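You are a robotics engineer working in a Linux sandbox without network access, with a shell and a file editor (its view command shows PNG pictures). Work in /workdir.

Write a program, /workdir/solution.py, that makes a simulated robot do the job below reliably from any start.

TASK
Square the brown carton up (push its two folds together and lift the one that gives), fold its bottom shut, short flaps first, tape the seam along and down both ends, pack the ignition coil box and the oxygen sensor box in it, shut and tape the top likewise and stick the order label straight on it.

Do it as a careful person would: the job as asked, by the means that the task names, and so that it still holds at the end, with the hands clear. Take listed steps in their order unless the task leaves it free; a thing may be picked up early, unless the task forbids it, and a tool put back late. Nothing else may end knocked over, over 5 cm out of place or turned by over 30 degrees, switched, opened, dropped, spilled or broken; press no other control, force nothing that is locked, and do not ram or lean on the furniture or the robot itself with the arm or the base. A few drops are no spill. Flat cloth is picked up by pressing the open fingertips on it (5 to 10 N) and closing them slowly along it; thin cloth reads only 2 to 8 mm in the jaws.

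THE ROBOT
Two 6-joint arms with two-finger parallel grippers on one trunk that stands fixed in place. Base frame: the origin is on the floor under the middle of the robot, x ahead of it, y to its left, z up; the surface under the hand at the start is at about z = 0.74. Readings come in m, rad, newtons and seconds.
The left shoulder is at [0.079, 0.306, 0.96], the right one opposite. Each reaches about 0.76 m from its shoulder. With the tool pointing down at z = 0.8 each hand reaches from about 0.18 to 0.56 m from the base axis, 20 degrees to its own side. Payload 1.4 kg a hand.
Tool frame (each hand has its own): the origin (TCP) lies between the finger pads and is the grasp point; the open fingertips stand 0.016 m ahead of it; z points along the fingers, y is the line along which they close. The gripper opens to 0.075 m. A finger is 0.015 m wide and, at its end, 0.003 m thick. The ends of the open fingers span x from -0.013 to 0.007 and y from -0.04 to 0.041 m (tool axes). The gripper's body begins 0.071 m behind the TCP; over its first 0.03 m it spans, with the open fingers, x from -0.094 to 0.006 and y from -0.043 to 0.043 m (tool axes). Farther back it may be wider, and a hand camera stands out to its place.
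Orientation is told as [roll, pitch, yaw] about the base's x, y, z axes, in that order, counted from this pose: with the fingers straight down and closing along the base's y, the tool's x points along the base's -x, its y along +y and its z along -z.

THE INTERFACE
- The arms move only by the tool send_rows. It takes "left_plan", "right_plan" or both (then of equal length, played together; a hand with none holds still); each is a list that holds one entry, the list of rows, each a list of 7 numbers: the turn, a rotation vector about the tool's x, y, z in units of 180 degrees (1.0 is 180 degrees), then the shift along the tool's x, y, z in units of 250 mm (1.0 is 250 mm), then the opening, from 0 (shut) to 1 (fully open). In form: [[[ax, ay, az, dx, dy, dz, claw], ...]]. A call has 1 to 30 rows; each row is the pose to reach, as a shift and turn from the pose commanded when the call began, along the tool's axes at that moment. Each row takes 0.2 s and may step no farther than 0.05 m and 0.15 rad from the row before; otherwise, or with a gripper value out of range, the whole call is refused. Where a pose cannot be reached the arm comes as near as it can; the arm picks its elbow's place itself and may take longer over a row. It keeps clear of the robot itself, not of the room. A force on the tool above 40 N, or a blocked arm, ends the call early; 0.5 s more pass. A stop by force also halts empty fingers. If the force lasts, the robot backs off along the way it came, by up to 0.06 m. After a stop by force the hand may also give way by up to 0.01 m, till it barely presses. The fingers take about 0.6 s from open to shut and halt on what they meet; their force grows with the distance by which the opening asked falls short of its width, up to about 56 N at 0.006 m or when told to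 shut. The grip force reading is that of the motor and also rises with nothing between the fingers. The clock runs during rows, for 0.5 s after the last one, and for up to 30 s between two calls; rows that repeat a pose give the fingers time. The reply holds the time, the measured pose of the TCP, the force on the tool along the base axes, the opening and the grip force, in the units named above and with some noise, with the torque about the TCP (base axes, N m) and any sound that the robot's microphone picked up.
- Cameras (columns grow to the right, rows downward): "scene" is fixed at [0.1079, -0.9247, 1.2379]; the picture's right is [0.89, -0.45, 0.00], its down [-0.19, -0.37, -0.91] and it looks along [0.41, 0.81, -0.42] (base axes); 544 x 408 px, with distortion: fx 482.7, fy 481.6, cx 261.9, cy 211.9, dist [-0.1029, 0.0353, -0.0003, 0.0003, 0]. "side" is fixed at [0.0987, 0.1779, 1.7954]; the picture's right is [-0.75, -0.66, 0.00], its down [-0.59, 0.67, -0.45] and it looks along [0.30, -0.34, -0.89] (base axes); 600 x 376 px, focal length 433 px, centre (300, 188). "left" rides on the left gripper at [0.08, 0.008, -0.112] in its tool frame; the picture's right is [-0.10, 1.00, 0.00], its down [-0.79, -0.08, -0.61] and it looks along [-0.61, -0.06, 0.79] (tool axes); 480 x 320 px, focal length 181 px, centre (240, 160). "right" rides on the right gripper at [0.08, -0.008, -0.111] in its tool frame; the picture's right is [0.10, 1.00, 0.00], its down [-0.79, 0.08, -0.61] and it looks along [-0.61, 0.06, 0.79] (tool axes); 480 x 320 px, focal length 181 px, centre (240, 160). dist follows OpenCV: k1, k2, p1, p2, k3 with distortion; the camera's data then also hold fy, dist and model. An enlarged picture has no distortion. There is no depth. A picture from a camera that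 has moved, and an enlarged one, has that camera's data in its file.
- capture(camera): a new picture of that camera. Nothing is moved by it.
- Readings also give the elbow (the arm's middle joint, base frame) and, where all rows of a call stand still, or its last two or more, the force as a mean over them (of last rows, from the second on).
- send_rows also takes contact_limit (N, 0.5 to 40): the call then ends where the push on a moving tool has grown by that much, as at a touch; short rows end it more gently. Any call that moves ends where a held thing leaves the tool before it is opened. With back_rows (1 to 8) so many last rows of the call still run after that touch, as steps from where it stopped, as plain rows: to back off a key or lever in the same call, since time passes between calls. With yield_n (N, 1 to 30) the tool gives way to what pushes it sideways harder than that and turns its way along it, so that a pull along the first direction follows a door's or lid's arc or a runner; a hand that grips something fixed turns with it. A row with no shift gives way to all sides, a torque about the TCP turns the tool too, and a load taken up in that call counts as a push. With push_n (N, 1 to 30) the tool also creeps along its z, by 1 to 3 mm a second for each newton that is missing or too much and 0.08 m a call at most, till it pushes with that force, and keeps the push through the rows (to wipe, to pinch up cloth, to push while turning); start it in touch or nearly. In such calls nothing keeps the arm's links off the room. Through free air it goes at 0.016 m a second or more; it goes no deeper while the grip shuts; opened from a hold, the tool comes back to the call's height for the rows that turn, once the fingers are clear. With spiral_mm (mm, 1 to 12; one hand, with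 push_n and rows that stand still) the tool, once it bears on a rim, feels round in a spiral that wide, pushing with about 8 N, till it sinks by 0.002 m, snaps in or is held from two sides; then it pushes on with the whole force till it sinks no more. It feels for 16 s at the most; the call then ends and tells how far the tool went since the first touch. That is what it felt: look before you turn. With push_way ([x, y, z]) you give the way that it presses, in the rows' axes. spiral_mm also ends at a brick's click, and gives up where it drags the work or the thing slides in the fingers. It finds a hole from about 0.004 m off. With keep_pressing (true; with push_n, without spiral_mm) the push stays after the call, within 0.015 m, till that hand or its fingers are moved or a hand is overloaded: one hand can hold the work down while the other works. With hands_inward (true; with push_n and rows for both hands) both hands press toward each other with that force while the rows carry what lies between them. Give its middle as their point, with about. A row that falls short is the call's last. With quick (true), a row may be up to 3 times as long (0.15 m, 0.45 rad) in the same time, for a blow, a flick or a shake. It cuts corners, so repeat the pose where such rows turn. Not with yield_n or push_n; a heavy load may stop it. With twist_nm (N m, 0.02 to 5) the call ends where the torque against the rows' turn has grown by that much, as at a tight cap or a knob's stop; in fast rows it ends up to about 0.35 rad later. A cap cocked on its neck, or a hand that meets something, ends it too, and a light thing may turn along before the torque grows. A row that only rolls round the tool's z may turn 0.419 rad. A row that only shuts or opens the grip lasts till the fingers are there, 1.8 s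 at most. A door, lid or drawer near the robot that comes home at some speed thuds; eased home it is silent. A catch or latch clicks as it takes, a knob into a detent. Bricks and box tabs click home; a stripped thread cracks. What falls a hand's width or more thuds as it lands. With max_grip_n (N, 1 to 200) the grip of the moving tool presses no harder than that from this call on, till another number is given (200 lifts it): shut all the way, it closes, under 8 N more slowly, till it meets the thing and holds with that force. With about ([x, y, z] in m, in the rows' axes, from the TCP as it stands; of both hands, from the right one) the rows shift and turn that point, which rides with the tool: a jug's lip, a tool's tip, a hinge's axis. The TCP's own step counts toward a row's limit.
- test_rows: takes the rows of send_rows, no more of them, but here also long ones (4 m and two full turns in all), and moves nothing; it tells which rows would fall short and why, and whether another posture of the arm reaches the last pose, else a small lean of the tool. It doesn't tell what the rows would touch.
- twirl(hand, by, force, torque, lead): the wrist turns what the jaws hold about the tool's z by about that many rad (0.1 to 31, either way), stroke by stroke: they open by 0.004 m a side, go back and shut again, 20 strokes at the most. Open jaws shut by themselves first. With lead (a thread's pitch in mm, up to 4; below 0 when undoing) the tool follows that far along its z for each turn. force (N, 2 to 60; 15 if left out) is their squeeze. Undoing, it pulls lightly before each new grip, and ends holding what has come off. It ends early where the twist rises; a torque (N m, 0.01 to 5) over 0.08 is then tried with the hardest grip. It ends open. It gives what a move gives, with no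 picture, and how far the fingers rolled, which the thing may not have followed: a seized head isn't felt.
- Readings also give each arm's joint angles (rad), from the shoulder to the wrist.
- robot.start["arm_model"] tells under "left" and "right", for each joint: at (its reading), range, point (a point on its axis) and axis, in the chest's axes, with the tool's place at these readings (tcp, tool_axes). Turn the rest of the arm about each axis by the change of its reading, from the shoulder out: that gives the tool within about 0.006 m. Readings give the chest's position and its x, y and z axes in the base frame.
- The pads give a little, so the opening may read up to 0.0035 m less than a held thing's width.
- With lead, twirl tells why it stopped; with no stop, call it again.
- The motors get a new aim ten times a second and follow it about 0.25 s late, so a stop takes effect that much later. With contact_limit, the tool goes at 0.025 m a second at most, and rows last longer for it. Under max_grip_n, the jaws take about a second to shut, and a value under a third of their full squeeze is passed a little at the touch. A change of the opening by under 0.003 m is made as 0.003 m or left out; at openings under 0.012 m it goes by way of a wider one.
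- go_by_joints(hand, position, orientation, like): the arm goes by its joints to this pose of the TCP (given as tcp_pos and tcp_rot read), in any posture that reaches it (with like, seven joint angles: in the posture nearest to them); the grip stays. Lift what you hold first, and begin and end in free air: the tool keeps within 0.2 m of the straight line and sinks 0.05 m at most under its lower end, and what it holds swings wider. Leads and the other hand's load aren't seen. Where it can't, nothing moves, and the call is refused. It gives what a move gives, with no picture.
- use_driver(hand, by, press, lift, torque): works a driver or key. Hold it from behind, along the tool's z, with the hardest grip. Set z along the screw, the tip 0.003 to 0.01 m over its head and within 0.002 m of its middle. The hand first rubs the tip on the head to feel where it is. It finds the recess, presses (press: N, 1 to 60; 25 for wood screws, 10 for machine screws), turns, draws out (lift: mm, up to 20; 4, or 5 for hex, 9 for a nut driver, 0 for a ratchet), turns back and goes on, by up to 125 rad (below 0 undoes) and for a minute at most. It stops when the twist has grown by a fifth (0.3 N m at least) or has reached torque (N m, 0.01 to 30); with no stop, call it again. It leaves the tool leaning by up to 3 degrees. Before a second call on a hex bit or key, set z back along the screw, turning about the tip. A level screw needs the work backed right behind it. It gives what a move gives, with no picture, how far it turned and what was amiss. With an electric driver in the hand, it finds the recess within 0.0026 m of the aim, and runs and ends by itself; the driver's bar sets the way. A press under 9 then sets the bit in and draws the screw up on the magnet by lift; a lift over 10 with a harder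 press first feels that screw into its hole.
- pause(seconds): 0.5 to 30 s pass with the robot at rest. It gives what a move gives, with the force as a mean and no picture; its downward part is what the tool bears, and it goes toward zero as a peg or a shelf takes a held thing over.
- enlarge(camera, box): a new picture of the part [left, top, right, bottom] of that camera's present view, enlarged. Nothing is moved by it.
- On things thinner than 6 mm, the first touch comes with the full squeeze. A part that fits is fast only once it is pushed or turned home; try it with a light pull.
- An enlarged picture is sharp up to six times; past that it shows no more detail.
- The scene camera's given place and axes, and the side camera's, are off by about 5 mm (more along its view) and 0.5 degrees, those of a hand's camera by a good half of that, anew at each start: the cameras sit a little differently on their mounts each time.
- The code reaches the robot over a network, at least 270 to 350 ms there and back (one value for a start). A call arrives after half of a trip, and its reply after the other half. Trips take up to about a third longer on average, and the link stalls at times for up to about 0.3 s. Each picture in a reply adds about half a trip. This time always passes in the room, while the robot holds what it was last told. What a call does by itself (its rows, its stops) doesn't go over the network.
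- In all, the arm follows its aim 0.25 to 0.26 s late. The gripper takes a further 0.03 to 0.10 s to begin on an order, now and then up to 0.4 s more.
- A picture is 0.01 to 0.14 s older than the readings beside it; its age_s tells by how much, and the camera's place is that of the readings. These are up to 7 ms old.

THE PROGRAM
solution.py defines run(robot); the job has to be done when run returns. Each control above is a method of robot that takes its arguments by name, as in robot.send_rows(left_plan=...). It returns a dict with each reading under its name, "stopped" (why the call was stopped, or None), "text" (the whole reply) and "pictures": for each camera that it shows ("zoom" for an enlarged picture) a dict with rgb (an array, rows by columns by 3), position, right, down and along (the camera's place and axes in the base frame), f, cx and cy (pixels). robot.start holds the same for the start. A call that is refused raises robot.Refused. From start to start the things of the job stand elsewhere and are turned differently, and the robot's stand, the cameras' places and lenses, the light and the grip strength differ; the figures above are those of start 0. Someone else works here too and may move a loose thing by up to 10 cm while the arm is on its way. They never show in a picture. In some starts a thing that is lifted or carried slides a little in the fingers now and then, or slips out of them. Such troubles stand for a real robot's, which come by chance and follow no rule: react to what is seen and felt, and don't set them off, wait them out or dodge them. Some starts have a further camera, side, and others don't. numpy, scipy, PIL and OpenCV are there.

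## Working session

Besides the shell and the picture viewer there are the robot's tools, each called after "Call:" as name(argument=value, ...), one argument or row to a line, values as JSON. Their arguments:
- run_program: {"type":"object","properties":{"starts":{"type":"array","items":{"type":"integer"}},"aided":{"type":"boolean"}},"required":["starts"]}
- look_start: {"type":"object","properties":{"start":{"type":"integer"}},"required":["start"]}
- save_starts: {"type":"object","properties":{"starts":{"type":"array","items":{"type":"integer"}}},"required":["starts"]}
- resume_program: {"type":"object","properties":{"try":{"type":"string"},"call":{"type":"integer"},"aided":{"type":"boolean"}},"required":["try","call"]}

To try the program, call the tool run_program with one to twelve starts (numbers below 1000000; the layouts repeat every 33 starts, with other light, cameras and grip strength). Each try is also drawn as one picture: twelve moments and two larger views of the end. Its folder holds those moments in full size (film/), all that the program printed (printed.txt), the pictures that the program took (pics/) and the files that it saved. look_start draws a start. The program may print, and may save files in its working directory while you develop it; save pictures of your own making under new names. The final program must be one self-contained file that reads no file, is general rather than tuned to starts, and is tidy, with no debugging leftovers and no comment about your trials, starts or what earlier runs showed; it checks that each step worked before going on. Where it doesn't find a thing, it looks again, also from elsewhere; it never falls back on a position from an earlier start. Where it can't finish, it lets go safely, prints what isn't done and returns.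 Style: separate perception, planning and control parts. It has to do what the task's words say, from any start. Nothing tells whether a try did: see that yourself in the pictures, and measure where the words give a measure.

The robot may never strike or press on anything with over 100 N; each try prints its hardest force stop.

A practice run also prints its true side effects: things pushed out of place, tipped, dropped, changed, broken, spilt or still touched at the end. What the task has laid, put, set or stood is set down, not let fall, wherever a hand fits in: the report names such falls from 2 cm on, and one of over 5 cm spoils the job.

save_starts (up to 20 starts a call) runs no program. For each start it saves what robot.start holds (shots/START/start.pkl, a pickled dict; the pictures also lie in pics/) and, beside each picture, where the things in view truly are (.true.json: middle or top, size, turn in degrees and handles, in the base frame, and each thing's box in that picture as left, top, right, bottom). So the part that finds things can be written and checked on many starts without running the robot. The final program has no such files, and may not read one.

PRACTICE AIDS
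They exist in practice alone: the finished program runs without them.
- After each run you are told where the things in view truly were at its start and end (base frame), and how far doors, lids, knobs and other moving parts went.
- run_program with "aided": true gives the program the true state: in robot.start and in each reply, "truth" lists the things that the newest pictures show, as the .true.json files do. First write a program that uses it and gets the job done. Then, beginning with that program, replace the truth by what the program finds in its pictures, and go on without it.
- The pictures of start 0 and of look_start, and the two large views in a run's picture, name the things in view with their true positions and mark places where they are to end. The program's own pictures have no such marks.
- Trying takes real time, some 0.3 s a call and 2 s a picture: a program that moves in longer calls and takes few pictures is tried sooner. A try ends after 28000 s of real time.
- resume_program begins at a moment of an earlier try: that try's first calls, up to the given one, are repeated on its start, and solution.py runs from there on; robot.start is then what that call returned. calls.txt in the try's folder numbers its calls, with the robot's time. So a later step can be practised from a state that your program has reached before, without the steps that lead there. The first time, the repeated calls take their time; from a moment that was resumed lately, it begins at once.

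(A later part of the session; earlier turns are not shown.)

Call:
run_program(
  starts=[200,201,202,203,204,205,206,207,208,209,211,227],
)

```text
start 200: the program crashed; ended at 9 s after 6 calls; force stops 0; side effects: none; picture: runs/073_start200/film.png
truly, at the start (base frame, m): ignition coil box middle [0.455, 0.0, 0.762], turned -40.0 degrees; brown carton inside top [0.493, -0.214, 0.818], turned -128.0 degrees; oxygen sensor box middle [0.501, 0.156, 0.76], turned 51.0 degrees; order label middle [0.686, 0.059, 0.815], turned -113.0 degrees; brown carton back bottom flap middle [0.365, -0.304, 0.751], turned to 0.0 degrees (shut 90.0, open 0.0); brown carton front bottom flap middle [0.459, -0.187, 0.742], turned to 0.0 degrees (shut 90.0, open 0.0); brown carton left bottom flap middle [0.48, -0.166, 0.748], turned to 0.0 degrees (shut 90.0, open 0.0); brown carton back wall middle [0.435, -0.36, 0.751], turned to 178.0 degrees (shut 90.0, open 0.0); brown carton left wall middle [0.547, -0.218, 0.748], turned to 2.0 degrees (shut 90.0, open 0.0); brown carton back top flap middle [0.505, -0.415, 0.751], turned to 0.0 degrees (shut 90.0, open 0.0); brown carton front top flap middle [0.598, -0.297, 0.742], turned to 0.0 degrees (shut 90.0, open 0.0); brown carton left top flap middle [0.613, -0.271, 0.748], turned to 0.0 degrees (shut 90.0, open 0.0)
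truly, at the end (base frame, m): ignition coil box middle [0.455, 0.0, 0.762], turned -40.0 degrees; brown carton inside top [0.493, -0.214, 0.818], turned -128.0 degrees; oxygen sensor box middle [0.501, 0.156, 0.76], turned 51.0 degrees; order label middle [0.686, 0.059, 0.815], turned -113.0 degrees; brown carton back bottom flap middle [0.365, -0.304, 0.751], turned to 0.0 degrees (shut 90.0, open 0.0); brown carton back wall middle [0.435, -0.36, 0.751], turned to 178.0 degrees (shut 90.0, open 0.0); brown carton back top flap middle [0.505, -0.415, 0.751], turned to 0.0 degrees (shut 90.0, open 0.0); brown carton front bottom flap middle [0.459, -0.187, 0.742], turned to 0.0 degrees (shut 90.0, open 0.0); brown carton left bottom flap middle [0.48, -0.166, 0.748], turned to 0.0 degrees (shut 90.0, open 0.0); brown carton left wall middle [0.547, -0.218, 0.748], turned to 2.0 degrees (shut 90.0, open 0.0); brown carton front top flap middle [0.598, -0.297, 0.742], turned to 0.0 degrees (shut 90.0, open 0.0)
truly, parts that move: brown carton back bottom flap turns from 90 (shut) to 0 (open) degrees: 0 at the start, 0 to 0 on the way, 0 at the end; brown carton front bottom flap turns from 90 (shut) to 0 (open) degrees: 0 at the start, 0 to 0 on the way, 0 at the end; brown carton left bottom flap turns from 90 (shut) to 0 (open) degrees: 0 at the start, 0 to 0 on the way, 0 at the end; brown carton back wall turns from 90 (shut) to 0 (open) degrees: 178 at the start, 178 to 178 on the way, 178 at the end; brown carton left wall turns from 90 (shut) to 0 (open) degrees: 2 at the start, 2 to 2 on the way, 2 at the end; brown carton back top flap turns from 90 (shut) to 0 (open) degrees: 0 at the start, 0 to 0 on the way, 0 at the end; brown carton front top flap turns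 from 90 (shut) to 0 (open) degrees: 0 at the start, 0 to 0 on the way, 0 at the end; brown carton left top flap turns from 90 (shut) to 0 (open) degrees: 0 at the start, 0 to 0 on the way, 0 at the end
Traceback (most recent call last):
  File "solution.py", line 2324, in run
    undone = [name for name, *_ in itertools.dropwhile(lambda step: job.attempt(*step), job.steps())]
                                   ~~~~~~~~~~~~~~~~~~~^^^^^^^^^^^^^^^^^^^^^^^^^^^^^^^^^^^^^^^^^^^^^^
  File "solution.py", line 2324, in <lambda>
    undone = [name for name, *_ in itertools.dropwhile(lambda step: job.attempt(*step), job.steps())]
                                                                    ~~~~~~~~~~~^^^^^^^
  File "solution.py", line 1827, in attempt
    if succeeds(name, step, *arguments):
       ~~~~~~~~^^^^^^^^^^^^^^^^^^^^^^^^
  File "solution.py", line 1686, in succeeds
    action(*arguments)
    ~~~~~~^^^^^^^^^^^^
  File "solution.py", line 1838, in survey
    pictures = self.look_round(things)
  File "solution.py", line 1794, in look_round
    pictures = pictures[-4:] + [self.eyes.picture(camera) for camera in self.eyes.first]
                                ~~~~~~~~~~~~~~~~~^^^^^^^^
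  File "solution.py", line 927, in picture
    picture = self.place(Picture(self.robot.capture(camera=camera)['pictures'][camera], camera), blocks)
  File "solution.py", line 911, in place
    self.calibration.aim(picture)
    ~~~~~~~~~~~~~~~~~~~~^^^^^^^^^
  File "solution.py", line 884, in aim
    H = self.slopes(picture.camera, *picture.arm, T[:3, 3])
  File "solution.py", line 875, in slopes
    H[:, self.where[side][:self.BASE.stop]] = np.hstack([J, J, (J * torque).reshape(6, 2, 3).sum(2), np.eye(6, 3)])
    ~^^^^^^^^^^^^^^^^^^^^^^^^^^^^^^^^^^^^^^
ValueError: shape mismatch: value array of shape (6,17) could not be broadcast to indexing result of shape (6,11)

start 201: the program crashed; ended at 9 s after 6 calls; force stops 0; side effects: none; picture: runs/073_start201/film.png
truly, at the start (base frame, m): ignition coil box middle [0.389, 0.324, 0.762], turned 121.0 degrees; brown carton inside top [0.468, 0.01, 0.818], turned -96.0 degrees; oxygen sensor box middle [0.353, 0.149, 0.76], turned 93.0 degrees; order label middle [0.514, 0.231, 0.815], turned -89.0 degrees; label feeder middle [0.547, 0.232, 0.777], turned -89.0 degrees; brown carton back bottom flap middle [0.409, -0.135, 0.751], turned to 0.0 degrees (shut 90.0, open 0.0); brown carton left bottom flap middle [0.431, 0.044, 0.748], turned to 0.0 degrees (shut 90.0, open 0.0); brown carton right bottom flap middle [0.41, -0.165, 0.744], turned to -0.0 degrees (shut 90.0, open 0.0); brown carton front bottom flap middle [0.424, 0.014, 0.742], turned to 0.0 degrees (shut 90.0, open 0.0); brown carton left wall middle [0.515, 0.035, 0.748], turned to 2.0 degrees (shut 90.0, open 0.0); brown carton back wall middle [0.498, -0.144, 0.751], turned to 178.0 degrees (shut 90.0, open 0.0); brown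 carton right wall middle [0.495, -0.174, 0.744], turned to 2.0 degrees (shut 90.0, open 0.0); brown carton left top flap middle [0.6, 0.027, 0.748], turned to 0.0 degrees (shut 90.0, open 0.0); brown carton back top flap middle [0.586, -0.153, 0.751], turned to 0.0 degrees (shut 90.0, open 0.0); brown carton front top flap middle [0.601, -0.003, 0.742], turned to 0.0 degrees (shut 90.0, open 0.0); brown carton right top flap middle [0.579, -0.182, 0.744], turned to -0.0 degrees (shut 90.0, open 0.0)
truly, at the end (base frame, m): ignition coil box middle [0.389, 0.324, 0.762], turned 121.0 degrees; brown carton inside top [0.468, 0.01, 0.818], turned -96.0 degrees; oxygen sensor box middle [0.353, 0.149, 0.76], turned 93.0 degrees; order label middle [0.514, 0.231, 0.815], turned -89.0 degrees; brown carton left bottom flap middle [0.431, 0.044, 0.748], turned to 0.0 degrees (shut 90.0, open 0.0); label feeder middle [0.547, 0.232, 0.777], turned -89.0 degrees; brown carton front bottom flap middle [0.424, 0.014, 0.742], turned to 0.0 degrees (shut 90.0, open 0.0); red tape gun middle [0.529, -0.53, 0.769], turned 8.0 degrees; brown carton left wall middle [0.515, 0.035, 0.748], turned to 2.0 degrees (shut 90.0, open 0.0); brown carton right bottom flap middle [0.41, -0.165, 0.744], turned to -0.0 degrees (shut 90.0, open 0.0); brown carton back bottom flap middle [0.409, -0.135, 0.751], turned to 0.0 degrees (shut 90.0, open 0.0); brown carton right wall middle [0.495, -0.174, 0.744], turned to 2.0 degrees (shut 90.0, open 0.0)
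truly, parts that move: brown carton back bottom flap turns from 90 (shut) to 0 (open) degrees: 0 at the start, 0 to 0 on the way, 0 at the end; brown carton left bottom flap turns from 90 (shut) to 0 (open) degrees: 0 at the start, 0 to 0 on the way, 0 at the end; brown carton right bottom flap turns from 90 (shut) to 0 (open) degrees: -0 at the start, -0 to -0 on the way, -0 at the end; brown carton front bottom flap turns from 90 (shut) to 0 (open) degrees: 0 at the start, 0 to 0 on the way, 0 at the end; brown carton left wall turns from 90 (shut) to 0 (open) degrees: 2 at the start, 2 to 2 on the way, 2 at the end; brown carton back wall turns from 90 (shut) to 0 (open) degrees: 178 at the start, 178 to 178 on the way, 178 at the end; brown carton right wall turns from 90 (shut) to 0 (open) degrees: 2 at the start, 2 to 2 on the way, 2 at the end; brown carton left top flap turns from 90 (shut) to 0 (open) degrees: 0 at the start, 0 to 0 on the way, 0 at the end
Traceback (most recent call last):
  File "solution.py", line 2324, in run
    undone = [name for name, *_ in itertools.dropwhile(lambda step: job.attempt(*step), job.steps())]
                                   ~~~~~~~~~~~~~~~~~~~^^^^^^^^^^^^^^^^^^^^^^^^^^^^^^^^^^^^^^^^^^^^^^
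  File "solution.py", line 2324, in <lambda>
    undone = [name for name, *_ in itertools.dropwhile(lambda step: job.attempt(*step), job.steps())]
                                                                    ~~~~~~~~~~~^^^^^^^
  File "solution.py", line 1827, in attempt
    if succeeds(name, step, *arguments):
       ~~~~~~~~^^^^^^^^^^^^^^^^^^^^^^^^
  File "solution.py", line 1686, in succeeds
    action(*arguments)
    ~~~~~~^^^^^^^^^^^^
  File "solution.py", line 1838, in survey
    pictures = self.look_round(things)
  File "solution.py", line 1794, in look_round
    pictures = pictures[-4:] + [self.eyes.picture(camera) for camera in self.eyes.first]
                                ~~~~~~~~~~~~~~~~~^^^^^^^^
  File "solution.py", line 927, in picture
    picture = self.place(Picture(self.robot.capture(camera=camera)['pictures'][camera], camera), blocks)
  File "solution.py", line 911, in place
    self.calibration.aim(picture)
    ~~~~~~~~~~~~~~~~~~~~^^^^^^^^^
  File "solution.py", line 884, in aim
    H = self.slopes(picture.camera, *picture.arm, T[:3, 3])
  File "solution.py", line 875, in slopes
    H[:, self.where[side][:self.BASE.stop]] = np.hstack([J, J, (J * torque).reshape(6, 2, 3).sum(2), np.eye(6, 3)])
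    ~^^^^^^^^^^^^^^^^^^^^^^^^^^^^^^^^^^^^^^
ValueError: shape mismatch: value array of shape (6,17) could not be broadcast to indexing result of shape (6,11)

start 202: the program crashed; ended at 9 s after 6 calls; force stops 0; side effects: none; picture: runs/073_start202/film.png
truly, at the start (base frame, m): brown carton middle [0.407, 0.028, 0.742], turned -101.0 degrees; ignition coil box middle [0.364, 0.204, 0.762], turned -164.0 degrees; brown carton inside top [0.363, 0.036, 0.818], turned -101.0 degrees; oxygen sensor box middle [0.566, 0.155, 0.76], turned 10.0 degrees; order label middle [0.607, 0.27, 0.815], turned -64.0 degrees; brown carton back bottom flap middle [0.291, -0.102, 0.751], turned to 0.0 degrees (shut 90.0, open 0.0); brown carton back wall middle [0.378, -0.119, 0.751], turned to 178.0 degrees (shut 90.0, open 0.0); brown carton front bottom flap middle [0.32, 0.045, 0.742], turned to 0.0 degrees (shut 90.0, open 0.0); brown carton left bottom flap middle [0.33, 0.074, 0.748], turned to 0.0 degrees (shut 90.0, open 0.0); brown carton left wall middle [0.413, 0.057, 0.748], turned to 2.0 degrees (shut 90.0, open 0.0); brown carton back top flap middle [0.465, -0.136, 0.751], turned to 0.0 degrees (shut 90.0, open 0.0); brown carton front top flap middle [0.494, 0.011, 0.742], turned to 0.0 degrees (shut 90.0, open 0.0); brown carton left top flap middle [0.496, 0.041, 0.748], turned to 0.0 degrees (shut 90.0, open 0.0); label feeder middle [0.637, 0.284, 0.777], turned -64.0 degrees
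truly, at the end (base frame, m): brown carton middle [0.407, 0.028, 0.742], turned -101.0 degrees; ignition coil box middle [0.364, 0.204, 0.762], turned -164.0 degrees; brown carton inside top [0.363, 0.036, 0.818], turned -101.0 degrees; oxygen sensor box middle [0.566, 0.155, 0.76], turned 10.0 degrees; order label middle [0.607, 0.27, 0.815], turned -64.0 degrees; brown carton left bottom flap middle [0.33, 0.074, 0.748], turned to 0.0 degrees (shut 90.0, open 0.0); brown carton front bottom flap middle [0.32, 0.045, 0.742], turned to 0.0 degrees (shut 90.0, open 0.0); brown carton left wall middle [0.413, 0.057, 0.748], turned to 2.0 degrees (shut 90.0, open 0.0); red tape gun middle [0.537, -0.382, 0.769], turned 14.0 degrees; brown carton left top flap middle [0.496, 0.041, 0.748], turned to 0.0 degrees (shut 90.0, open 0.0); brown carton front top flap middle [0.494, 0.011, 0.742], turned to 0.0 degrees (shut 90.0, open 0.0); brown carton right wall middle [0.372, -0.149, 0.744], turned to 2.0 degrees (shut 90.0, open 0.0); brown carton back bottom flap middle [0.291, -0.102, 0.751], turned to 0.0 degrees (shut 90.0, open 0.0); brown carton right top flap middle [0.456, -0.165, 0.744], turned to -0.0 degrees (shut 90.0, open 0.0); brown carton back wall middle [0.378, -0.119, 0.751], turned to 178.0 degrees (shut 90.0, open 0.0); brown carton back top flap middle [0.465, -0.136, 0.751], turned to 0.0 degrees (shut 90.0, open 0.0)
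truly, parts that move: brown carton back bottom flap turns from 90 (shut) to 0 (open) degrees: 0 at the start, 0 to 0 on the way, 0 at the end; brown carton back wall turns from 90 (shut) to 0 (open) degrees: 178 at the start, 178 to 178 on the way, 178 at the end; brown carton front bottom flap turns from 90 (shut) to 0 (open) degrees: 0 at the start, 0 to 0 on the way, 0 at the end; brown carton left bottom flap turns from 90 (shut) to 0 (open) degrees: 0 at the start, 0 to 0 on the way, 0 at the end; brown carton left wall turns from 90 (shut) to 0 (open) degrees: 2 at the start, 2 to 2 on the way, 2 at the end; brown carton back top flap turns from 90 (shut) to 0 (open) degrees: 0 at the start, 0 to 0 on the way, 0 at the end; brown carton front top flap turns from 90 (shut) to 0 (open) degrees: 0 at the start, 0 to 0 on the way, 0 at the end; brown carton left top flap turns from 90 (shut) to 0 (open) degrees: 0 at the start, 0 to 0 on the way, 0 at the end
Traceback (most recent call last):
  File "solution.py", line 2324, in run
    undone = [name for name, *_ in itertools.dropwhile(lambda step: job.attempt(*step), job.steps())]
                                   ~~~~~~~~~~~~~~~~~~~^^^^^^^^^^^^^^^^^^^^^^^^^^^^^^^^^^^^^^^^^^^^^^
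  File "solution.py", line 2324, in <lambda>
    undone = [name for name, *_ in itertools.dropwhile(lambda step: job.attempt(*step), job.steps())]
                                                                    ~~~~~~~~~~~^^^^^^^
  File "solution.py", line 1827, in attempt
    if succeeds(name, step, *arguments):
       ~~~~~~~~^^^^^^^^^^^^^^^^^^^^^^^^
  File "solution.py", line 1686, in succeeds
    action(*arguments)
    ~~~~~~^^^^^^^^^^^^
  File "solution.py", line 1838, in survey
    pictures = self.look_round(things)
  File "solution.py", line 1794, in look_round
    pictures = pictures[-4:] + [self.eyes.picture(camera) for camera in self.eyes.first]
                                ~~~~~~~~~~~~~~~~~^^^^^^^^
  File "solution.py", line 927, in picture
    picture = self.place(Picture(self.robot.capture(camera=camera)['pictures'][camera], camera), blocks)
  File "solution.py", line 911, in place
    self.calibration.aim(picture)
    ~~~~~~~~~~~~~~~~~~~~^^^^^^^^^
  File "solution.py", line 884, in aim
    H = self.slopes(picture.camera, *picture.arm, T[:3, 3])
  File "solution.py", line 875, in slopes
    H[:, self.where[side][:self.BASE.stop]] = np.hstack([J, J, (J * torque).reshape(6, 2, 3).sum(2), np.eye(6, 3)])
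    ~^^^^^^^^^^^^^^^^^^^^^^^^^^^^^^^^^^^^^^
ValueError: shape mismatch: value array of shape (6,17) could not be broadcast to indexing result of shape (6,11)

start 203: the program crashed; ended at 8 s after 6 calls; force stops 0; side effects: none; picture: runs/073_start203/film.png
truly, at the start (base frame, m): brown carton middle [0.418, -0.184, 0.742], turned -85.0 degrees; ignition coil box middle [0.298, 0.121, 0.762], turned -90.0 degrees; brown carton inside top [0.374, -0.188, 0.818], turned -85.0 degrees; oxygen sensor box middle [0.505, 0.049, 0.76], turned -115.0 degrees; order label middle [0.619, 0.161, 0.815], turned -76.0 degrees; brown carton front bottom flap middle [0.33, -0.191, 0.742], turned to 0.0 degrees (shut 90.0, open 0.0); brown carton left bottom flap middle [0.331, -0.161, 0.748], turned to 0.0 degrees (shut 90.0, open 0.0); brown carton left wall middle [0.416, -0.154, 0.748], turned to 2.0 degrees (shut 90.0, open 0.0); brown carton back bottom flap middle [0.342, -0.341, 0.751], turned to 0.0 degrees (shut 90.0, open 0.0); brown carton back wall middle [0.43, -0.334, 0.751], turned to 178.0 degrees (shut 90.0, open 0.0); brown carton right bottom flap middle [0.348, -0.37, 0.744], turned to -0.0 degrees (shut 90.0, open 0.0); brown carton right wall middle [0.433, -0.364, 0.744], turned to 2.0 degrees (shut 90.0, open 0.0); brown carton left top flap middle [0.501, -0.147, 0.748], turned to 0.0 degrees (shut 90.0, open 0.0); brown carton front top flap middle [0.507, -0.177, 0.742], turned to 0.0 degrees (shut 90.0, open 0.0); brown carton back top flap middle [0.519, -0.326, 0.751], turned to 0.0 degrees (shut 90.0, open 0.0); brown carton right top flap middle [0.518, -0.357, 0.744], turned to -0.0 degrees (shut 90.0, open 0.0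)
truly, at the end (base frame, m): brown carton middle [0.418, -0.184, 0.742], turned -85.0 degrees; ignition coil box middle [0.298, 0.121, 0.762], turned -90.0 degrees; brown carton inside top [0.374, -0.188, 0.818], turned -85.0 degrees; oxygen sensor box middle [0.505, 0.049, 0.76], turned -115.0 degrees; order label middle [0.619, 0.161, 0.815], turned -76.0 degrees; brown carton back bottom flap middle [0.342, -0.341, 0.751], turned to 0.0 degrees (shut 90.0, open 0.0); brown carton right bottom flap middle [0.348, -0.37, 0.744], turned to -0.0 degrees (shut 90.0, open 0.0); brown carton back wall middle [0.43, -0.334, 0.751], turned to 178.0 degrees (shut 90.0, open 0.0); brown carton right wall middle [0.433, -0.364, 0.744], turned to 2.0 degrees (shut 90.0, open 0.0); red tape gun middle [0.505, -0.536, 0.769], turned 26.0 degrees; brown carton right top flap middle [0.518, -0.357, 0.744], turned to -0.0 degrees (shut 90.0, open 0.0); brown carton back top flap middle [0.519, -0.326, 0.751], turned to 0.0 degrees (shut 90.0, open 0.0); brown carton front bottom flap middle [0.33, -0.191, 0.742], turned to 0.0 degrees (shut 90.0, open 0.0); brown carton left bottom flap middle [0.331, -0.161, 0.748], turned to 0.0 degrees (shut 90.0, open 0.0); brown carton left wall middle [0.416, -0.154, 0.748], turned to 2.0 degrees (shut 90.0, open 0.0)
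truly, parts that move: brown carton front bottom flap turns from 90 (shut) to 0 (open) degrees: 0 at the start, 0 to 0 on the way, 0 at the end; brown carton left bottom flap turns from 90 (shut) to 0 (open) degrees: 0 at the start, 0 to 0 on the way, 0 at the end; brown carton left wall turns from 90 (shut) to 0 (open) degrees: 2 at the start, 2 to 2 on the way, 2 at the end; brown carton back bottom flap turns from 90 (shut) to 0 (open) degrees: 0 at the start, 0 to 0 on the way, 0 at the end; brown carton back wall turns from 90 (shut) to 0 (open) degrees: 178 at the start, 178 to 178 on the way, 178 at the end; brown carton right bottom flap turns from 90 (shut) to 0 (open) degrees: -0 at the start, -0 to -0 on the way, -0 at the end; brown carton right wall turns from 90 (shut) to 0 (open) degrees: 2 at the start, 2 to 2 on the way, 2 at the end; brown carton left top flap turns from 90 (shut) to 0 (open) degrees: 0 at the start, 0 to 0 on the way, 0 at the end
Traceback (most recent call last):
  File "solution.py", line 2324, in run
    undone = [name for name, *_ in itertools.dropwhile(lambda step: job.attempt(*step), job.steps())]
                                   ~~~~~~~~~~~~~~~~~~~^^^^^^^^^^^^^^^^^^^^^^^^^^^^^^^^^^^^^^^^^^^^^^
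  File "solution.py", line 2324, in <lambda>
    undone = [name for name, *_ in itertools.dropwhile(lambda step: job.attempt(*step), job.steps())]
                                                                    ~~~~~~~~~~~^^^^^^^
  File "solution.py", line 1827, in attempt
    if succeeds(name, step, *arguments):
       ~~~~~~~~^^^^^^^^^^^^^^^^^^^^^^^^
  File "solution.py", line 1686, in succeeds
    action(*arguments)
    ~~~~~~^^^^^^^^^^^^
  File "solution.py", line 1838, in survey
    pictures = self.look_round(things)
  File "solution.py", line 1794, in look_round
    pictures = pictures[-4:] + [self.eyes.picture(camera) for camera in self.eyes.first]
                                ~~~~~~~~~~~~~~~~~^^^^^^^^
  File "solution.py", line 927, in picture
    picture = self.place(Picture(self.robot.capture(camera=camera)['pictures'][camera], camera), blocks)
  File "solution.py", line 911, in place
    self.calibration.aim(picture)
    ~~~~~~~~~~~~~~~~~~~~^^^^^^^^^
  File "solution.py", line 884, in aim
    H = self.slopes(picture.camera, *picture.arm, T[:3, 3])
  File "solution.py", line 875, in slopes
    H[:, self.where[side][:self.BASE.stop]] = np.hstack([J, J, (J * torque).reshape(6, 2, 3).sum(2), np.eye(6, 3)])
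    ~^^^^^^^^^^^^^^^^^^^^^^^^^^^^^^^^^^^^^^
ValueError: shape mismatch: value array of shape (6,17) could not be broadcast to indexing result of shape (6,11)

start 204: the program crashed; ended at 9 s after 6 calls; force stops 0; side effects: none; picture: runs/073_start204/film.png
truly, at the start (base frame, m): ignition coil box middle [0.447, 0.215, 0.762], turned 29.0 degrees; brown carton inside top [0.415, 0.004, 0.818], turned -81.0 degrees; oxygen sensor box middle [0.653, 0.095, 0.76], turned -155.0 degrees; order label middle [0.618, 0.226, 0.815], turned -94.0 degrees; brown carton back bottom flap middle [0.395, -0.151, 0.751], turned to 0.0 degrees (shut 90.0, open 0.0); brown carton right bottom flap middle [0.404, -0.181, 0.744], turned to -0.0 degrees (shut 90.0, open 0.0); brown carton front bottom flap middle [0.371, -0.003, 0.742], turned to 0.0 degrees (shut 90.0, open 0.0); brown carton left bottom flap middle [0.37, 0.027, 0.748], turned to 0.0 degrees (shut 90.0, open 0.0); brown carton back wall middle [0.483, -0.137, 0.751], turned to 178.0 degrees (shut 90.0, open 0.0); brown carton right wall middle [0.487, -0.167, 0.744], turned to 2.0 degrees (shut 90.0, open 0.0); brown carton left wall middle [0.454, 0.04, 0.748], turned to 2.0 degrees (shut 90.0, open 0.0); brown carton back top flap middle [0.57, -0.123, 0.751], turned to 0.0 degrees (shut 90.0, open 0.0); brown carton right top flap middle [0.571, -0.153, 0.744], turned to -0.0 degrees (shut 90.0, open 0.0); brown carton left top flap middle [0.538, 0.054, 0.748], turned to 0.0 degrees (shut 90.0, open 0.0); brown carton front top flap middle [0.546, 0.025, 0.742], turned to 0.0 degrees (shut 90.0, open 0.0); label feeder middle [0.651, 0.224, 0.777], turned -94.0 degrees
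truly, at the end (base frame, m): ignition coil box middle [0.447, 0.215, 0.762], turned 29.0 degrees; brown carton inside top [0.415, 0.004, 0.818], turned -81.0 degrees; oxygen sensor box middle [0.653, 0.095, 0.76], turned -155.0 degrees; order label middle [0.618, 0.226, 0.815], turned -94.0 degrees; brown carton left bottom flap middle [0.37, 0.027, 0.748], turned to 0.0 degrees (shut 90.0, open 0.0); red tape gun middle [0.503, -0.466, 0.769], turned -18.0 degrees; brown carton left wall middle [0.454, 0.04, 0.748], turned to 2.0 degrees (shut 90.0, open 0.0); brown carton front bottom flap middle [0.371, -0.003, 0.742], turned to 0.0 degrees (shut 90.0, open 0.0); brown carton left top flap middle [0.538, 0.054, 0.748], turned to 0.0 degrees (shut 90.0, open 0.0); brown carton right bottom flap middle [0.404, -0.181, 0.744], turned to -0.0 degrees (shut 90.0, open 0.0); brown carton back bottom flap middle [0.395, -0.151, 0.751], turned to 0.0 degrees (shut 90.0, open 0.0); brown carton front top flap middle [0.546, 0.025, 0.742], turned to 0.0 degrees (shut 90.0, open 0.0); brown carton right wall middle [0.487, -0.167, 0.744], turned to 2.0 degrees (shut 90.0, open 0.0)
truly, parts that move: brown carton back bottom flap turns from 90 (shut) to 0 (open) degrees: 0 at the start, 0 to 0 on the way, 0 at the end; brown carton right bottom flap turns from 90 (shut) to 0 (open) degrees: -0 at the start, -0 to -0 on the way, -0 at the end; brown carton front bottom flap turns from 90 (shut) to 0 (open) degrees: 0 at the start, 0 to 0 on the way, 0 at the end; brown carton left bottom flap turns from 90 (shut) to 0 (open) degrees: 0 at the start, 0 to 0 on the way, 0 at the end; brown carton back wall turns from 90 (shut) to 0 (open) degrees: 178 at the start, 178 to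 178 on the way, 178 at the end; brown carton right wall turns from 90 (shut) to 0 (open) degrees: 2 at the start, 2 to 2 on the way, 2 at the end; brown carton left wall turns from 90 (shut) to 0 (open) degrees: 2 at the start, 2 to 2 on the way, 2 at the end; brown carton back top flap turns from 90 (shut) to 0 (open) degrees: 0 at the start, 0 to 0 on the way, 0 at the end
Traceback (most recent call last):
  File "solution.py", line 2324, in run
    undone = [name for name, *_ in itertools.dropwhile(lambda step: job.attempt(*step), job.steps())]
                                   ~~~~~~~~~~~~~~~~~~~^^^^^^^^^^^^^^^^^^^^^^^^^^^^^^^^^^^^^^^^^^^^^^
  File "solution.py", line 2324, in <lambda>
    undone = [name for name, *_ in itertools.dropwhile(lambda step: job.attempt(*step), job.steps())]
                                                                    ~~~~~~~~~~~^^^^^^^
  File "solution.py", line 1827, in attempt
    if succeeds(name, step, *arguments):
       ~~~~~~~~^^^^^^^^^^^^^^^^^^^^^^^^
  File "solution.py", line 1686, in succeeds
    action(*arguments)
    ~~~~~~^^^^^^^^^^^^
  File "solution.py", line 1838, in survey
    pictures = self.look_round(things)
  File "solution.py", line 1794, in look_round
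    pictures = pictures[-4:] + [self.eyes.picture(camera) for camera in self.eyes.first]
                                ~~~~~~~~~~~~~~~~~^^^^^^^^
  File "solution.py", line 927, in picture
    picture = self.place(Picture(self.robot.capture(camera=camera)['pictures'][camera], camera), blocks)
  File "solution.py", line 911, in place
    self.calibration.aim(picture)
    ~~~~~~~~~~~~~~~~~~~~^^^^^^^^^
  File "solution.py", line 884, in aim
    H = self.slopes(picture.camera, *picture.arm, T[:3, 3])
  File "solution.py", line 875, in slopes
    H[:, self.where[side][:self.BASE.stop]] = np.hstack([J, J, (J * torque).reshape(6, 2, 3).sum(2), np.eye(6, 3)])
    ~^^^^^^^^^^^^^^^^^^^^^^^^^^^^^^^^^^^^^^
ValueError: shape mismatch: value array of shape (6,17) could not be broadcast to indexing result of shape (6,11)

start 205: the program crashed; ended at 9 s after 6 calls; force stops 0; side effects: none; picture: runs/073_start205/film.png
truly, at the start (base frame, m): brown carton middle [0.464, -0.257, 0.742], turned -148.0 degrees; ignition coil box middle [0.326, 0.003, 0.762], turned 90.0 degrees; brown carton inside top [0.44, -0.219, 0.818], turned -148.0 degrees; oxygen sensor box middle [0.446, -0.021, 0.76], turned -178.0 degrees; order label middle [0.527, 0.134, 0.815], turned -93.0 degrees; brown carton back bottom flap middle [0.29, -0.261, 0.751], turned to 0.0 degrees (shut 90.0, open 0.0); brown carton front bottom flap middle [0.417, -0.182, 0.742], turned to 0.0 degrees (shut 90.0, open 0.0); brown carton back wall middle [0.337, -0.337, 0.751], turned to 178.0 degrees (shut 90.0, open 0.0); brown carton left bottom flap middle [0.444, -0.169, 0.748], turned to 0.0 degrees (shut 90.0, open 0.0); brown carton left wall middle [0.49, -0.241, 0.748],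 turned to 2.0 degrees (shut 90.0, open 0.0); brown carton right bottom flap middle [0.267, -0.281, 0.744], turned to -0.0 degrees (shut 90.0, open 0.0); brown carton back top flap middle [0.385, -0.412, 0.751], turned to 0.0 degrees (shut 90.0, open 0.0); brown carton front top flap middle [0.511, -0.332, 0.742], turned to 0.0 degrees (shut 90.0, open 0.0); brown carton left top flap middle [0.535, -0.313, 0.748], turned to 0.0 degrees (shut 90.0, open 0.0); label feeder middle [0.56, 0.132, 0.777], turned -93.0 degrees; leaflet middle [0.721, -0.353, 0.873], turned -104.0 degrees
truly, at the end (base frame, m): brown carton middle [0.464, -0.257, 0.742], turned -148.0 degrees; ignition coil box middle [0.326, 0.003, 0.762], turned 90.0 degrees; brown carton inside top [0.44, -0.219, 0.818], turned -148.0 degrees; oxygen sensor box middle [0.446, -0.021, 0.76], turned -178.0 degrees; order label middle [0.527, 0.134, 0.815], turned -93.0 degrees; brown carton back top flap middle [0.385, -0.412, 0.751], turned to 0.0 degrees (shut 90.0, open 0.0); brown carton back wall middle [0.337, -0.337, 0.751], turned to 178.0 degrees (shut 90.0, open 0.0); brown carton back bottom flap middle [0.29, -0.261, 0.751], turned to 0.0 degrees (shut 90.0, open 0.0); brown carton right bottom flap middle [0.267, -0.281, 0.744], turned to -0.0 degrees (shut 90.0, open 0.0); brown carton front top flap middle [0.511, -0.332, 0.742], turned to 0.0 degrees (shut 90.0, open 0.0); label feeder middle [0.56, 0.132, 0.777], turned -93.0 degrees; brown carton left top flap middle [0.535, -0.313, 0.748], turned to 0.0 degrees (shut 90.0, open 0.0); brown carton left wall middle [0.49, -0.241, 0.748], turned to 2.0 degrees (shut 90.0, open 0.0); brown carton front bottom flap middle [0.417, -0.182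, 0.742], turned to 0.0 degrees (shut 90.0, open 0.0); brown carton left bottom flap middle [0.444, -0.169, 0.748], turned to 0.0 degrees (shut 90.0, open 0.0); red tape gun middle [0.444, -0.685, 0.769], turned 10.0 degrees
truly, parts that move: brown carton back bottom flap turns from 90 (shut) to 0 (open) degrees: 0 at the start, 0 to 0 on the way, 0 at the end; brown carton front bottom flap turns from 90 (shut) to 0 (open) degrees: 0 at the start, 0 to 0 on the way, 0 at the end; brown carton back wall turns from 90 (shut) to 0 (open) degrees: 178 at the start, 178 to 178 on the way, 178 at the end; brown carton left bottom flap turns from 90 (shut) to 0 (open) degrees: 0 at the start, 0 to 0 on the way, 0 at the end; brown carton left wall turns from 90 (shut) to 0 (open) degrees: 2 at the start, 2 to 2 on the way, 2 at the end; brown carton right bottom flap turns from 90 (shut) to 0 (open) degrees: -0 at the start, -0 to -0 on the way, -0 at the end; brown carton back top flap turns from 90 (shut) to 0 (open) degrees: 0 at the start, 0 to 0 on the way, 0 at the end; brown carton front top flap turns from 90 (shut) to 0 (open) degrees: 0 at the start, 0 to 0 on the way, 0 at the end
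Traceback (most recent call last):
  File "solution.py", line 2324, in run
    undone = [name for name, *_ in itertools.dropwhile(lambda step: job.attempt(*step), job.steps())]
                                   ~~~~~~~~~~~~~~~~~~~^^^^^^^^^^^^^^^^^^^^^^^^^^^^^^^^^^^^^^^^^^^^^^
  File "solution.py", line 2324, in <lambda>
    undone = [name for name, *_ in itertools.dropwhile(lambda step: job.attempt(*step), job.steps())]
                                                                    ~~~~~~~~~~~^^^^^^^
  File "solution.py", line 1827, in attempt
    if succeeds(name, step, *arguments):
       ~~~~~~~~^^^^^^^^^^^^^^^^^^^^^^^^
  File "solution.py", line 1686, in succeeds
    action(*arguments)
    ~~~~~~^^^^^^^^^^^^
  File "solution.py", line 1838, in survey
    pictures = self.look_round(things)
  File "solution.py", line 1794, in look_round
    pictures = pictures[-4:] + [self.eyes.picture(camera) for camera in self.eyes.first]
                                ~~~~~~~~~~~~~~~~~^^^^^^^^
  File "solution.py", line 927, in picture
    picture = self.place(Picture(self.robot.capture(camera=camera)['pictures'][camera], camera), blocks)
  File "solution.py", line 911, in place
    self.calibration.aim(picture)
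    ~~~~~~~~~~~~~~~~~~~~^^^^^^^^^
  File "solution.py", line 884, in aim
    H = self.slopes(picture.camera, *picture.arm, T[:3, 3])
  File "solution.py", line 875, in slopes
    H[:, self.where[side][:self.BASE.stop]] = np.hstack([J, J, (J * torque).reshape(6, 2, 3).sum(2), np.eye(6, 3)])
    ~^^^^^^^^^^^^^^^^^^^^^^^^^^^^^^^^^^^^^^
ValueError: shape mismatch: value array of shape (6,17) could not be broadcast to indexing result of shape (6,11)

start 206: the program crashed; ended at 8 s after 6 calls; force stops 0; side effects: none; picture: runs/073_start206/film.png
truly, at the start (base frame, m): brown carton middle [0.452, -0.275, 0.742], turned -105.0 degrees; ignition coil box middle [0.394, 0.082, 0.762], turned 89.0 degrees; brown carton inside top [0.408, -0.263, 0.818], turned -105.0 degrees; oxygen sensor box middle [0.476, -0.075, 0.76], turned 127.0 degrees; order label middle [0.621, 0.02, 0.815], turned -131.0 degrees; brown carton left bottom flap middle [0.377, -0.224, 0.748], turned to 0.0 degrees (shut 90.0, open 0.0); brown carton front bottom flap middle [0.366, -0.252, 0.742], turned to 0.0 degrees (shut 90.0, open 0.0); brown carton back bottom flap middle [0.327, -0.397, 0.751], turned to 0.0 degrees (shut 90.0, open 0.0); brown carton left wall middle [0.459, -0.246, 0.748], turned to 2.0 degrees (shut 90.0, open 0.0); brown carton back wall middle [0.413, -0.42, 0.751], turned to 178.0 degrees (shut 90.0, open 0.0); brown carton left top flap middle [0.541, -0.267, 0.748], turned to 0.0 degrees (shut 90.0, open 0.0); brown carton front top flap middle [0.537, -0.298, 0.742], turned to 0.0 degrees (shut 90.0, open 0.0); brown carton back top flap middle [0.499, -0.442, 0.751], turned to 0.0 degrees (shut 90.0, open 0.0)
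truly, at the end (base frame, m): brown carton middle [0.452, -0.275, 0.742], turned -105.0 degrees; ignition coil box middle [0.394, 0.082, 0.762], turned 89.0 degrees; brown carton inside top [0.408, -0.263, 0.818], turned -105.0 degrees; oxygen sensor box middle [0.476, -0.075, 0.76], turned 127.0 degrees; order label middle [0.621, 0.02, 0.815], turned -131.0 degrees; brown carton back bottom flap middle [0.327, -0.397, 0.751], turned to 0.0 degrees (shut 90.0, open 0.0); brown carton back wall middle [0.413, -0.42, 0.751], turned to 178.0 degrees (shut 90.0, open 0.0); brown carton back top flap middle [0.499, -0.442, 0.751], turned to 0.0 degrees (shut 90.0, open 0.0); brown carton front bottom flap middle [0.366, -0.252, 0.742], turned to 0.0 degrees (shut 90.0, open 0.0); brown carton left bottom flap middle [0.377, -0.224, 0.748], turned to 0.0 degrees (shut 90.0, open 0.0); brown carton left wall middle [0.459, -0.246, 0.748], turned to 2.0 degrees (shut 90.0, open 0.0); brown carton front top flap middle [0.537, -0.298, 0.742], turned to 0.0 degrees (shut 90.0, open 0.0); brown carton left top flap middle [0.541, -0.267, 0.748], turned to 0.0 degrees (shut 90.0, open 0.0)
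truly, parts that move: brown carton left bottom flap turns from 90 (shut) to 0 (open) degrees: 0 at the start, 0 to 0 on the way, 0 at the end; brown carton front bottom flap turns from 90 (shut) to 0 (open) degrees: 0 at the start, 0 to 0 on the way, 0 at the end; brown carton back bottom flap turns from 90 (shut) to 0 (open) degrees: 0 at the start, 0 to 0 on the way, 0 at the end; brown carton left wall turns from 90 (shut) to 0 (open) degrees: 2 at the start, 2 to 2 on the way, 2 at the end; brown carton back wall turns from 90 (shut) to 0 (open) degrees: 178 at the start, 178 to 178 on the way, 178 at the end; brown carton left top flap turns from 90 (shut) to 0 (open) degrees: 0 at the start, 0 to 0 on the way, 0 at the end; brown carton front top flap turns from 90 (shut) to 0 (open) degrees: 0 at the start, 0 to 0 on the way, 0 at the end; brown carton back top flap turns from 90 (shut) to 0 (open) degrees: 0 at the start, 0 to 0 on the way, 0 at the end
Traceback (most recent call last):
  File "solution.py", line 2324, in run
    undone = [name for name, *_ in itertools.dropwhile(lambda step: job.attempt(*step), job.steps())]
                                   ~~~~~~~~~~~~~~~~~~~^^^^^^^^^^^^^^^^^^^^^^^^^^^^^^^^^^^^^^^^^^^^^^
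  File "solution.py", line 2324, in <lambda>
    undone = [name for name, *_ in itertools.dropwhile(lambda step: job.attempt(*step), job.steps())]
                                                                    ~~~~~~~~~~~^^^^^^^
  File "solution.py", line 1827, in attempt
    if succeeds(name, step, *arguments):
       ~~~~~~~~^^^^^^^^^^^^^^^^^^^^^^^^
  File "solution.py", line 1686, in succeeds
    action(*arguments)
    ~~~~~~^^^^^^^^^^^^
  File "solution.py", line 1838, in survey
    pictures = self.look_round(things)
  File "solution.py", line 1794, in look_round
    pictures = pictures[-4:] + [self.eyes.picture(camera) for camera in self.eyes.first]
                                ~~~~~~~~~~~~~~~~~^^^^^^^^
  File "solution.py", line 927, in picture
    picture = self.place(Picture(self.robot.capture(camera=camera)['pictures'][camera], camera), blocks)
  File "solution.py", line 911, in place
    self.calibration.aim(picture)
    ~~~~~~~~~~~~~~~~~~~~^^^^^^^^^
  File "solution.py", line 884, in aim
    H = self.slopes(picture.camera, *picture.arm, T[:3, 3])
  File "solution.py", line 875, in slopes
    H[:, self.where[side][:self.BASE.stop]] = np.hstack([J, J, (J * torque).reshape(6, 2, 3).sum(2), np.eye(6, 3)])
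    ~^^^^^^^^^^^^^^^^^^^^^^^^^^^^^^^^^^^^^^
ValueError: shape mismatch: value array of shape (6,17) could not be broadcast to indexing result of shape (6,11)

start 207: the program crashed; ended at 8 s after 6 calls; force stops 0; side effects: none; picture: runs/073_start207/film.png
truly, at the start (base frame, m): brown carton middle [0.462, -0.289, 0.742], turned -115.0 degrees; ignition coil box middle [0.348, 0.017, 0.762], turned 74.0 degrees; brown carton inside top [0.421, -0.271, 0.818], turned -115.0 degrees; oxygen sensor box middle [0.471, 0.015, 0.76], turned 106.0 degrees; order label middle [0.607, 0.011, 0.815], turned -60.0 degrees; brown carton front bottom flap middle [0.381, -0.252, 0.742], turned to 0.0 degrees (shut 90.0, open 0.0); brown carton back bottom flap middle [0.318, -0.388, 0.751], turned to 0.0 degrees (shut 90.0, open 0.0); brown carton left bottom flap middle [0.397, -0.226, 0.748], turned to 0.0 degrees (shut 90.0, open 0.0); brown carton back wall middle [0.399, -0.426, 0.751], turned to 178.0 degrees (shut 90.0, open 0.0); brown carton left wall middle [0.474, -0.262, 0.748], turned to 2.0 degrees (shut 90.0, open 0.0); brown carton front top flap middle [0.542, -0.326, 0.742], turned to 0.0 degrees (shut 90.0, open 0.0); brown carton left top flap middle [0.551, -0.297, 0.748], turned to 0.0 degrees (shut 90.0, open 0.0); brown carton back top flap middle [0.48, -0.463, 0.751], turned to 0.0 degrees (shut 90.0, open 0.0); red tape gun middle [0.494, -0.578, 0.769], turned -13.0 degrees
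truly, at the end (base frame, m): brown carton middle [0.462, -0.289, 0.742], turned -115.0 degrees; ignition coil box middle [0.348, 0.017, 0.762], turned 74.0 degrees; brown carton inside top [0.421, -0.271, 0.818], turned -115.0 degrees; oxygen sensor box middle [0.471, 0.015, 0.76], turned 106.0 degrees; order label middle [0.607, 0.011, 0.815], turned -60.0 degrees; brown carton back bottom flap middle [0.318, -0.388, 0.751], turned to 0.0 degrees (shut 90.0, open 0.0); brown carton back wall middle [0.399, -0.426, 0.751], turned to 178.0 degrees (shut 90.0, open 0.0); brown carton back top flap middle [0.48, -0.463, 0.751], turned to 0.0 degrees (shut 90.0, open 0.0); brown carton front bottom flap middle [0.381, -0.252, 0.742], turned to 0.0 degrees (shut 90.0, open 0.0); brown carton left bottom flap middle [0.397, -0.226, 0.748], turned to 0.0 degrees (shut 90.0, open 0.0); brown carton left wall middle [0.474, -0.262, 0.748], turned to 2.0 degrees (shut 90.0, open 0.0); red tape gun middle [0.494, -0.578, 0.769], turned -13.0 degrees; brown carton front top flap middle [0.542, -0.326, 0.742], turned to 0.0 degrees (shut 90.0, open 0.0); brown carton left top flap middle [0.551, -0.297, 0.748], turned to 0.0 degrees (shut 90.0, open 0.0)
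truly, parts that move: brown carton front bottom flap turns from 90 (shut) to 0 (open) degrees: 0 at the start, 0 to 0 on the way, 0 at the end; brown carton back bottom flap turns from 90 (shut) to 0 (open) degrees: 0 at the start, 0 to 0 on the way, 0 at the end; brown carton left bottom flap turns from 90 (shut) to 0 (open) degrees: 0 at the start, 0 to 0 on the way, 0 at the end; brown carton back wall turns from 90 (shut) to 0 (open) degrees: 178 at the start, 178 to 178 on the way, 178 at the end; brown carton left wall turns from 90 (shut) to 0 (open) degrees: 2 at the start, 2 to 2 on the way, 2 at the end; brown carton front top flap turns from 90 (shut) to 0 (open) degrees: 0 at the start, 0 to 0 on the way, 0 at the end; brown carton left top flap turns from 90 (shut) to 0 (open) degrees: 0 at the start, 0 to 0 on the way, 0 at the end; brown carton back top flap turns from 90 (shut) to 0 (open) degrees: 0 at the start, 0 to 0 on the way, 0 at the end
Traceback (most recent call last):
  File "solution.py", line 2324, in run
    undone = [name for name, *_ in itertools.dropwhile(lambda step: job.attempt(*step), job.steps())]
                                   ~~~~~~~~~~~~~~~~~~~^^^^^^^^^^^^^^^^^^^^^^^^^^^^^^^^^^^^^^^^^^^^^^
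  File "solution.py", line 2324, in <lambda>
    undone = [name for name, *_ in itertools.dropwhile(lambda step: job.attempt(*step), job.steps())]
                                                                    ~~~~~~~~~~~^^^^^^^
  File "solution.py", line 1827, in attempt
    if succeeds(name, step, *arguments):
       ~~~~~~~~^^^^^^^^^^^^^^^^^^^^^^^^
  File "solution.py", line 1686, in succeeds
    action(*arguments)
    ~~~~~~^^^^^^^^^^^^
  File "solution.py", line 1838, in survey
    pictures = self.look_round(things)
  File "solution.py", line 1794, in look_round
    pictures = pictures[-4:] + [self.eyes.picture(camera) for camera in self.eyes.first]
                                ~~~~~~~~~~~~~~~~~^^^^^^^^
  File "solution.py", line 927, in picture
    picture = self.place(Picture(self.robot.capture(camera=camera)['pictures'][camera], camera), blocks)
  File "solution.py", line 911, in place
    self.calibration.aim(picture)
    ~~~~~~~~~~~~~~~~~~~~^^^^^^^^^
  File "solution.py", line 884, in aim
    H = self.slopes(picture.camera, *picture.arm, T[:3, 3])
  File "solution.py", line 875, in slopes
    H[:, self.where[side][:self.BASE.stop]] = np.hstack([J, J, (J * torque).reshape(6, 2, 3).sum(2), np.eye(6, 3)])
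    ~^^^^^^^^^^^^^^^^^^^^^^^^^^^^^^^^^^^^^^
ValueError: shape mismatch: value array of shape (6,17) could not be broadcast to indexing result of shape (6,11)

start 208: the program crashed; ended at 9 s after 6 calls; force stops 0; side effects: none; picture: runs/073_start208/film.png
truly, at the start (base frame, m): brown carton middle [0.362, -0.159, 0.742], turned -91.0 degrees; ignition coil box middle [0.342, 0.225, 0.762], turned -71.0 degrees; brown carton inside top [0.317, -0.158, 0.818], turned -91.0 degrees; oxygen sensor box middle [0.366, 0.058, 0.76], turned 12.0 degrees; order label middle [0.48, 0.223, 0.815], turned -80.0 degrees; brown carton left wall middle [0.363, -0.129, 0.748], turned to 2.0 degrees (shut 90.0, open 0.0); brown carton front bottom flap middle [0.273, -0.157, 0.742], turned to 0.0 degrees (shut 90.0, open 0.0); brown carton left bottom flap middle [0.278, -0.127, 0.748], turned to 0.0 degrees (shut 90.0, open 0.0); brown carton back wall middle [0.359, -0.309, 0.751], turned to 178.0 degrees (shut 90.0, open 0.0); brown carton back bottom flap middle [0.27, -0.307, 0.751], turned to 0.0 degrees (shut 90.0, open 0.0); brown carton front top flap middle [0.451, -0.161, 0.742], turned to 0.0 degrees (shut 90.0, open 0.0); brown carton left top flap middle [0.447, -0.131, 0.748], turned to 0.0 degrees (shut 90.0, open 0.0); brown carton back top flap middle [0.447, -0.311, 0.751], turned to 0.0 degrees (shut 90.0, open 0.0); leaflet middle [0.684, -0.228, 0.873], turned -74.0 degrees; label feeder middle [0.513, 0.229, 0.777], turned -80.0 degrees; red tape gun middle [0.437, -0.577, 0.769], turned 8.0 degrees
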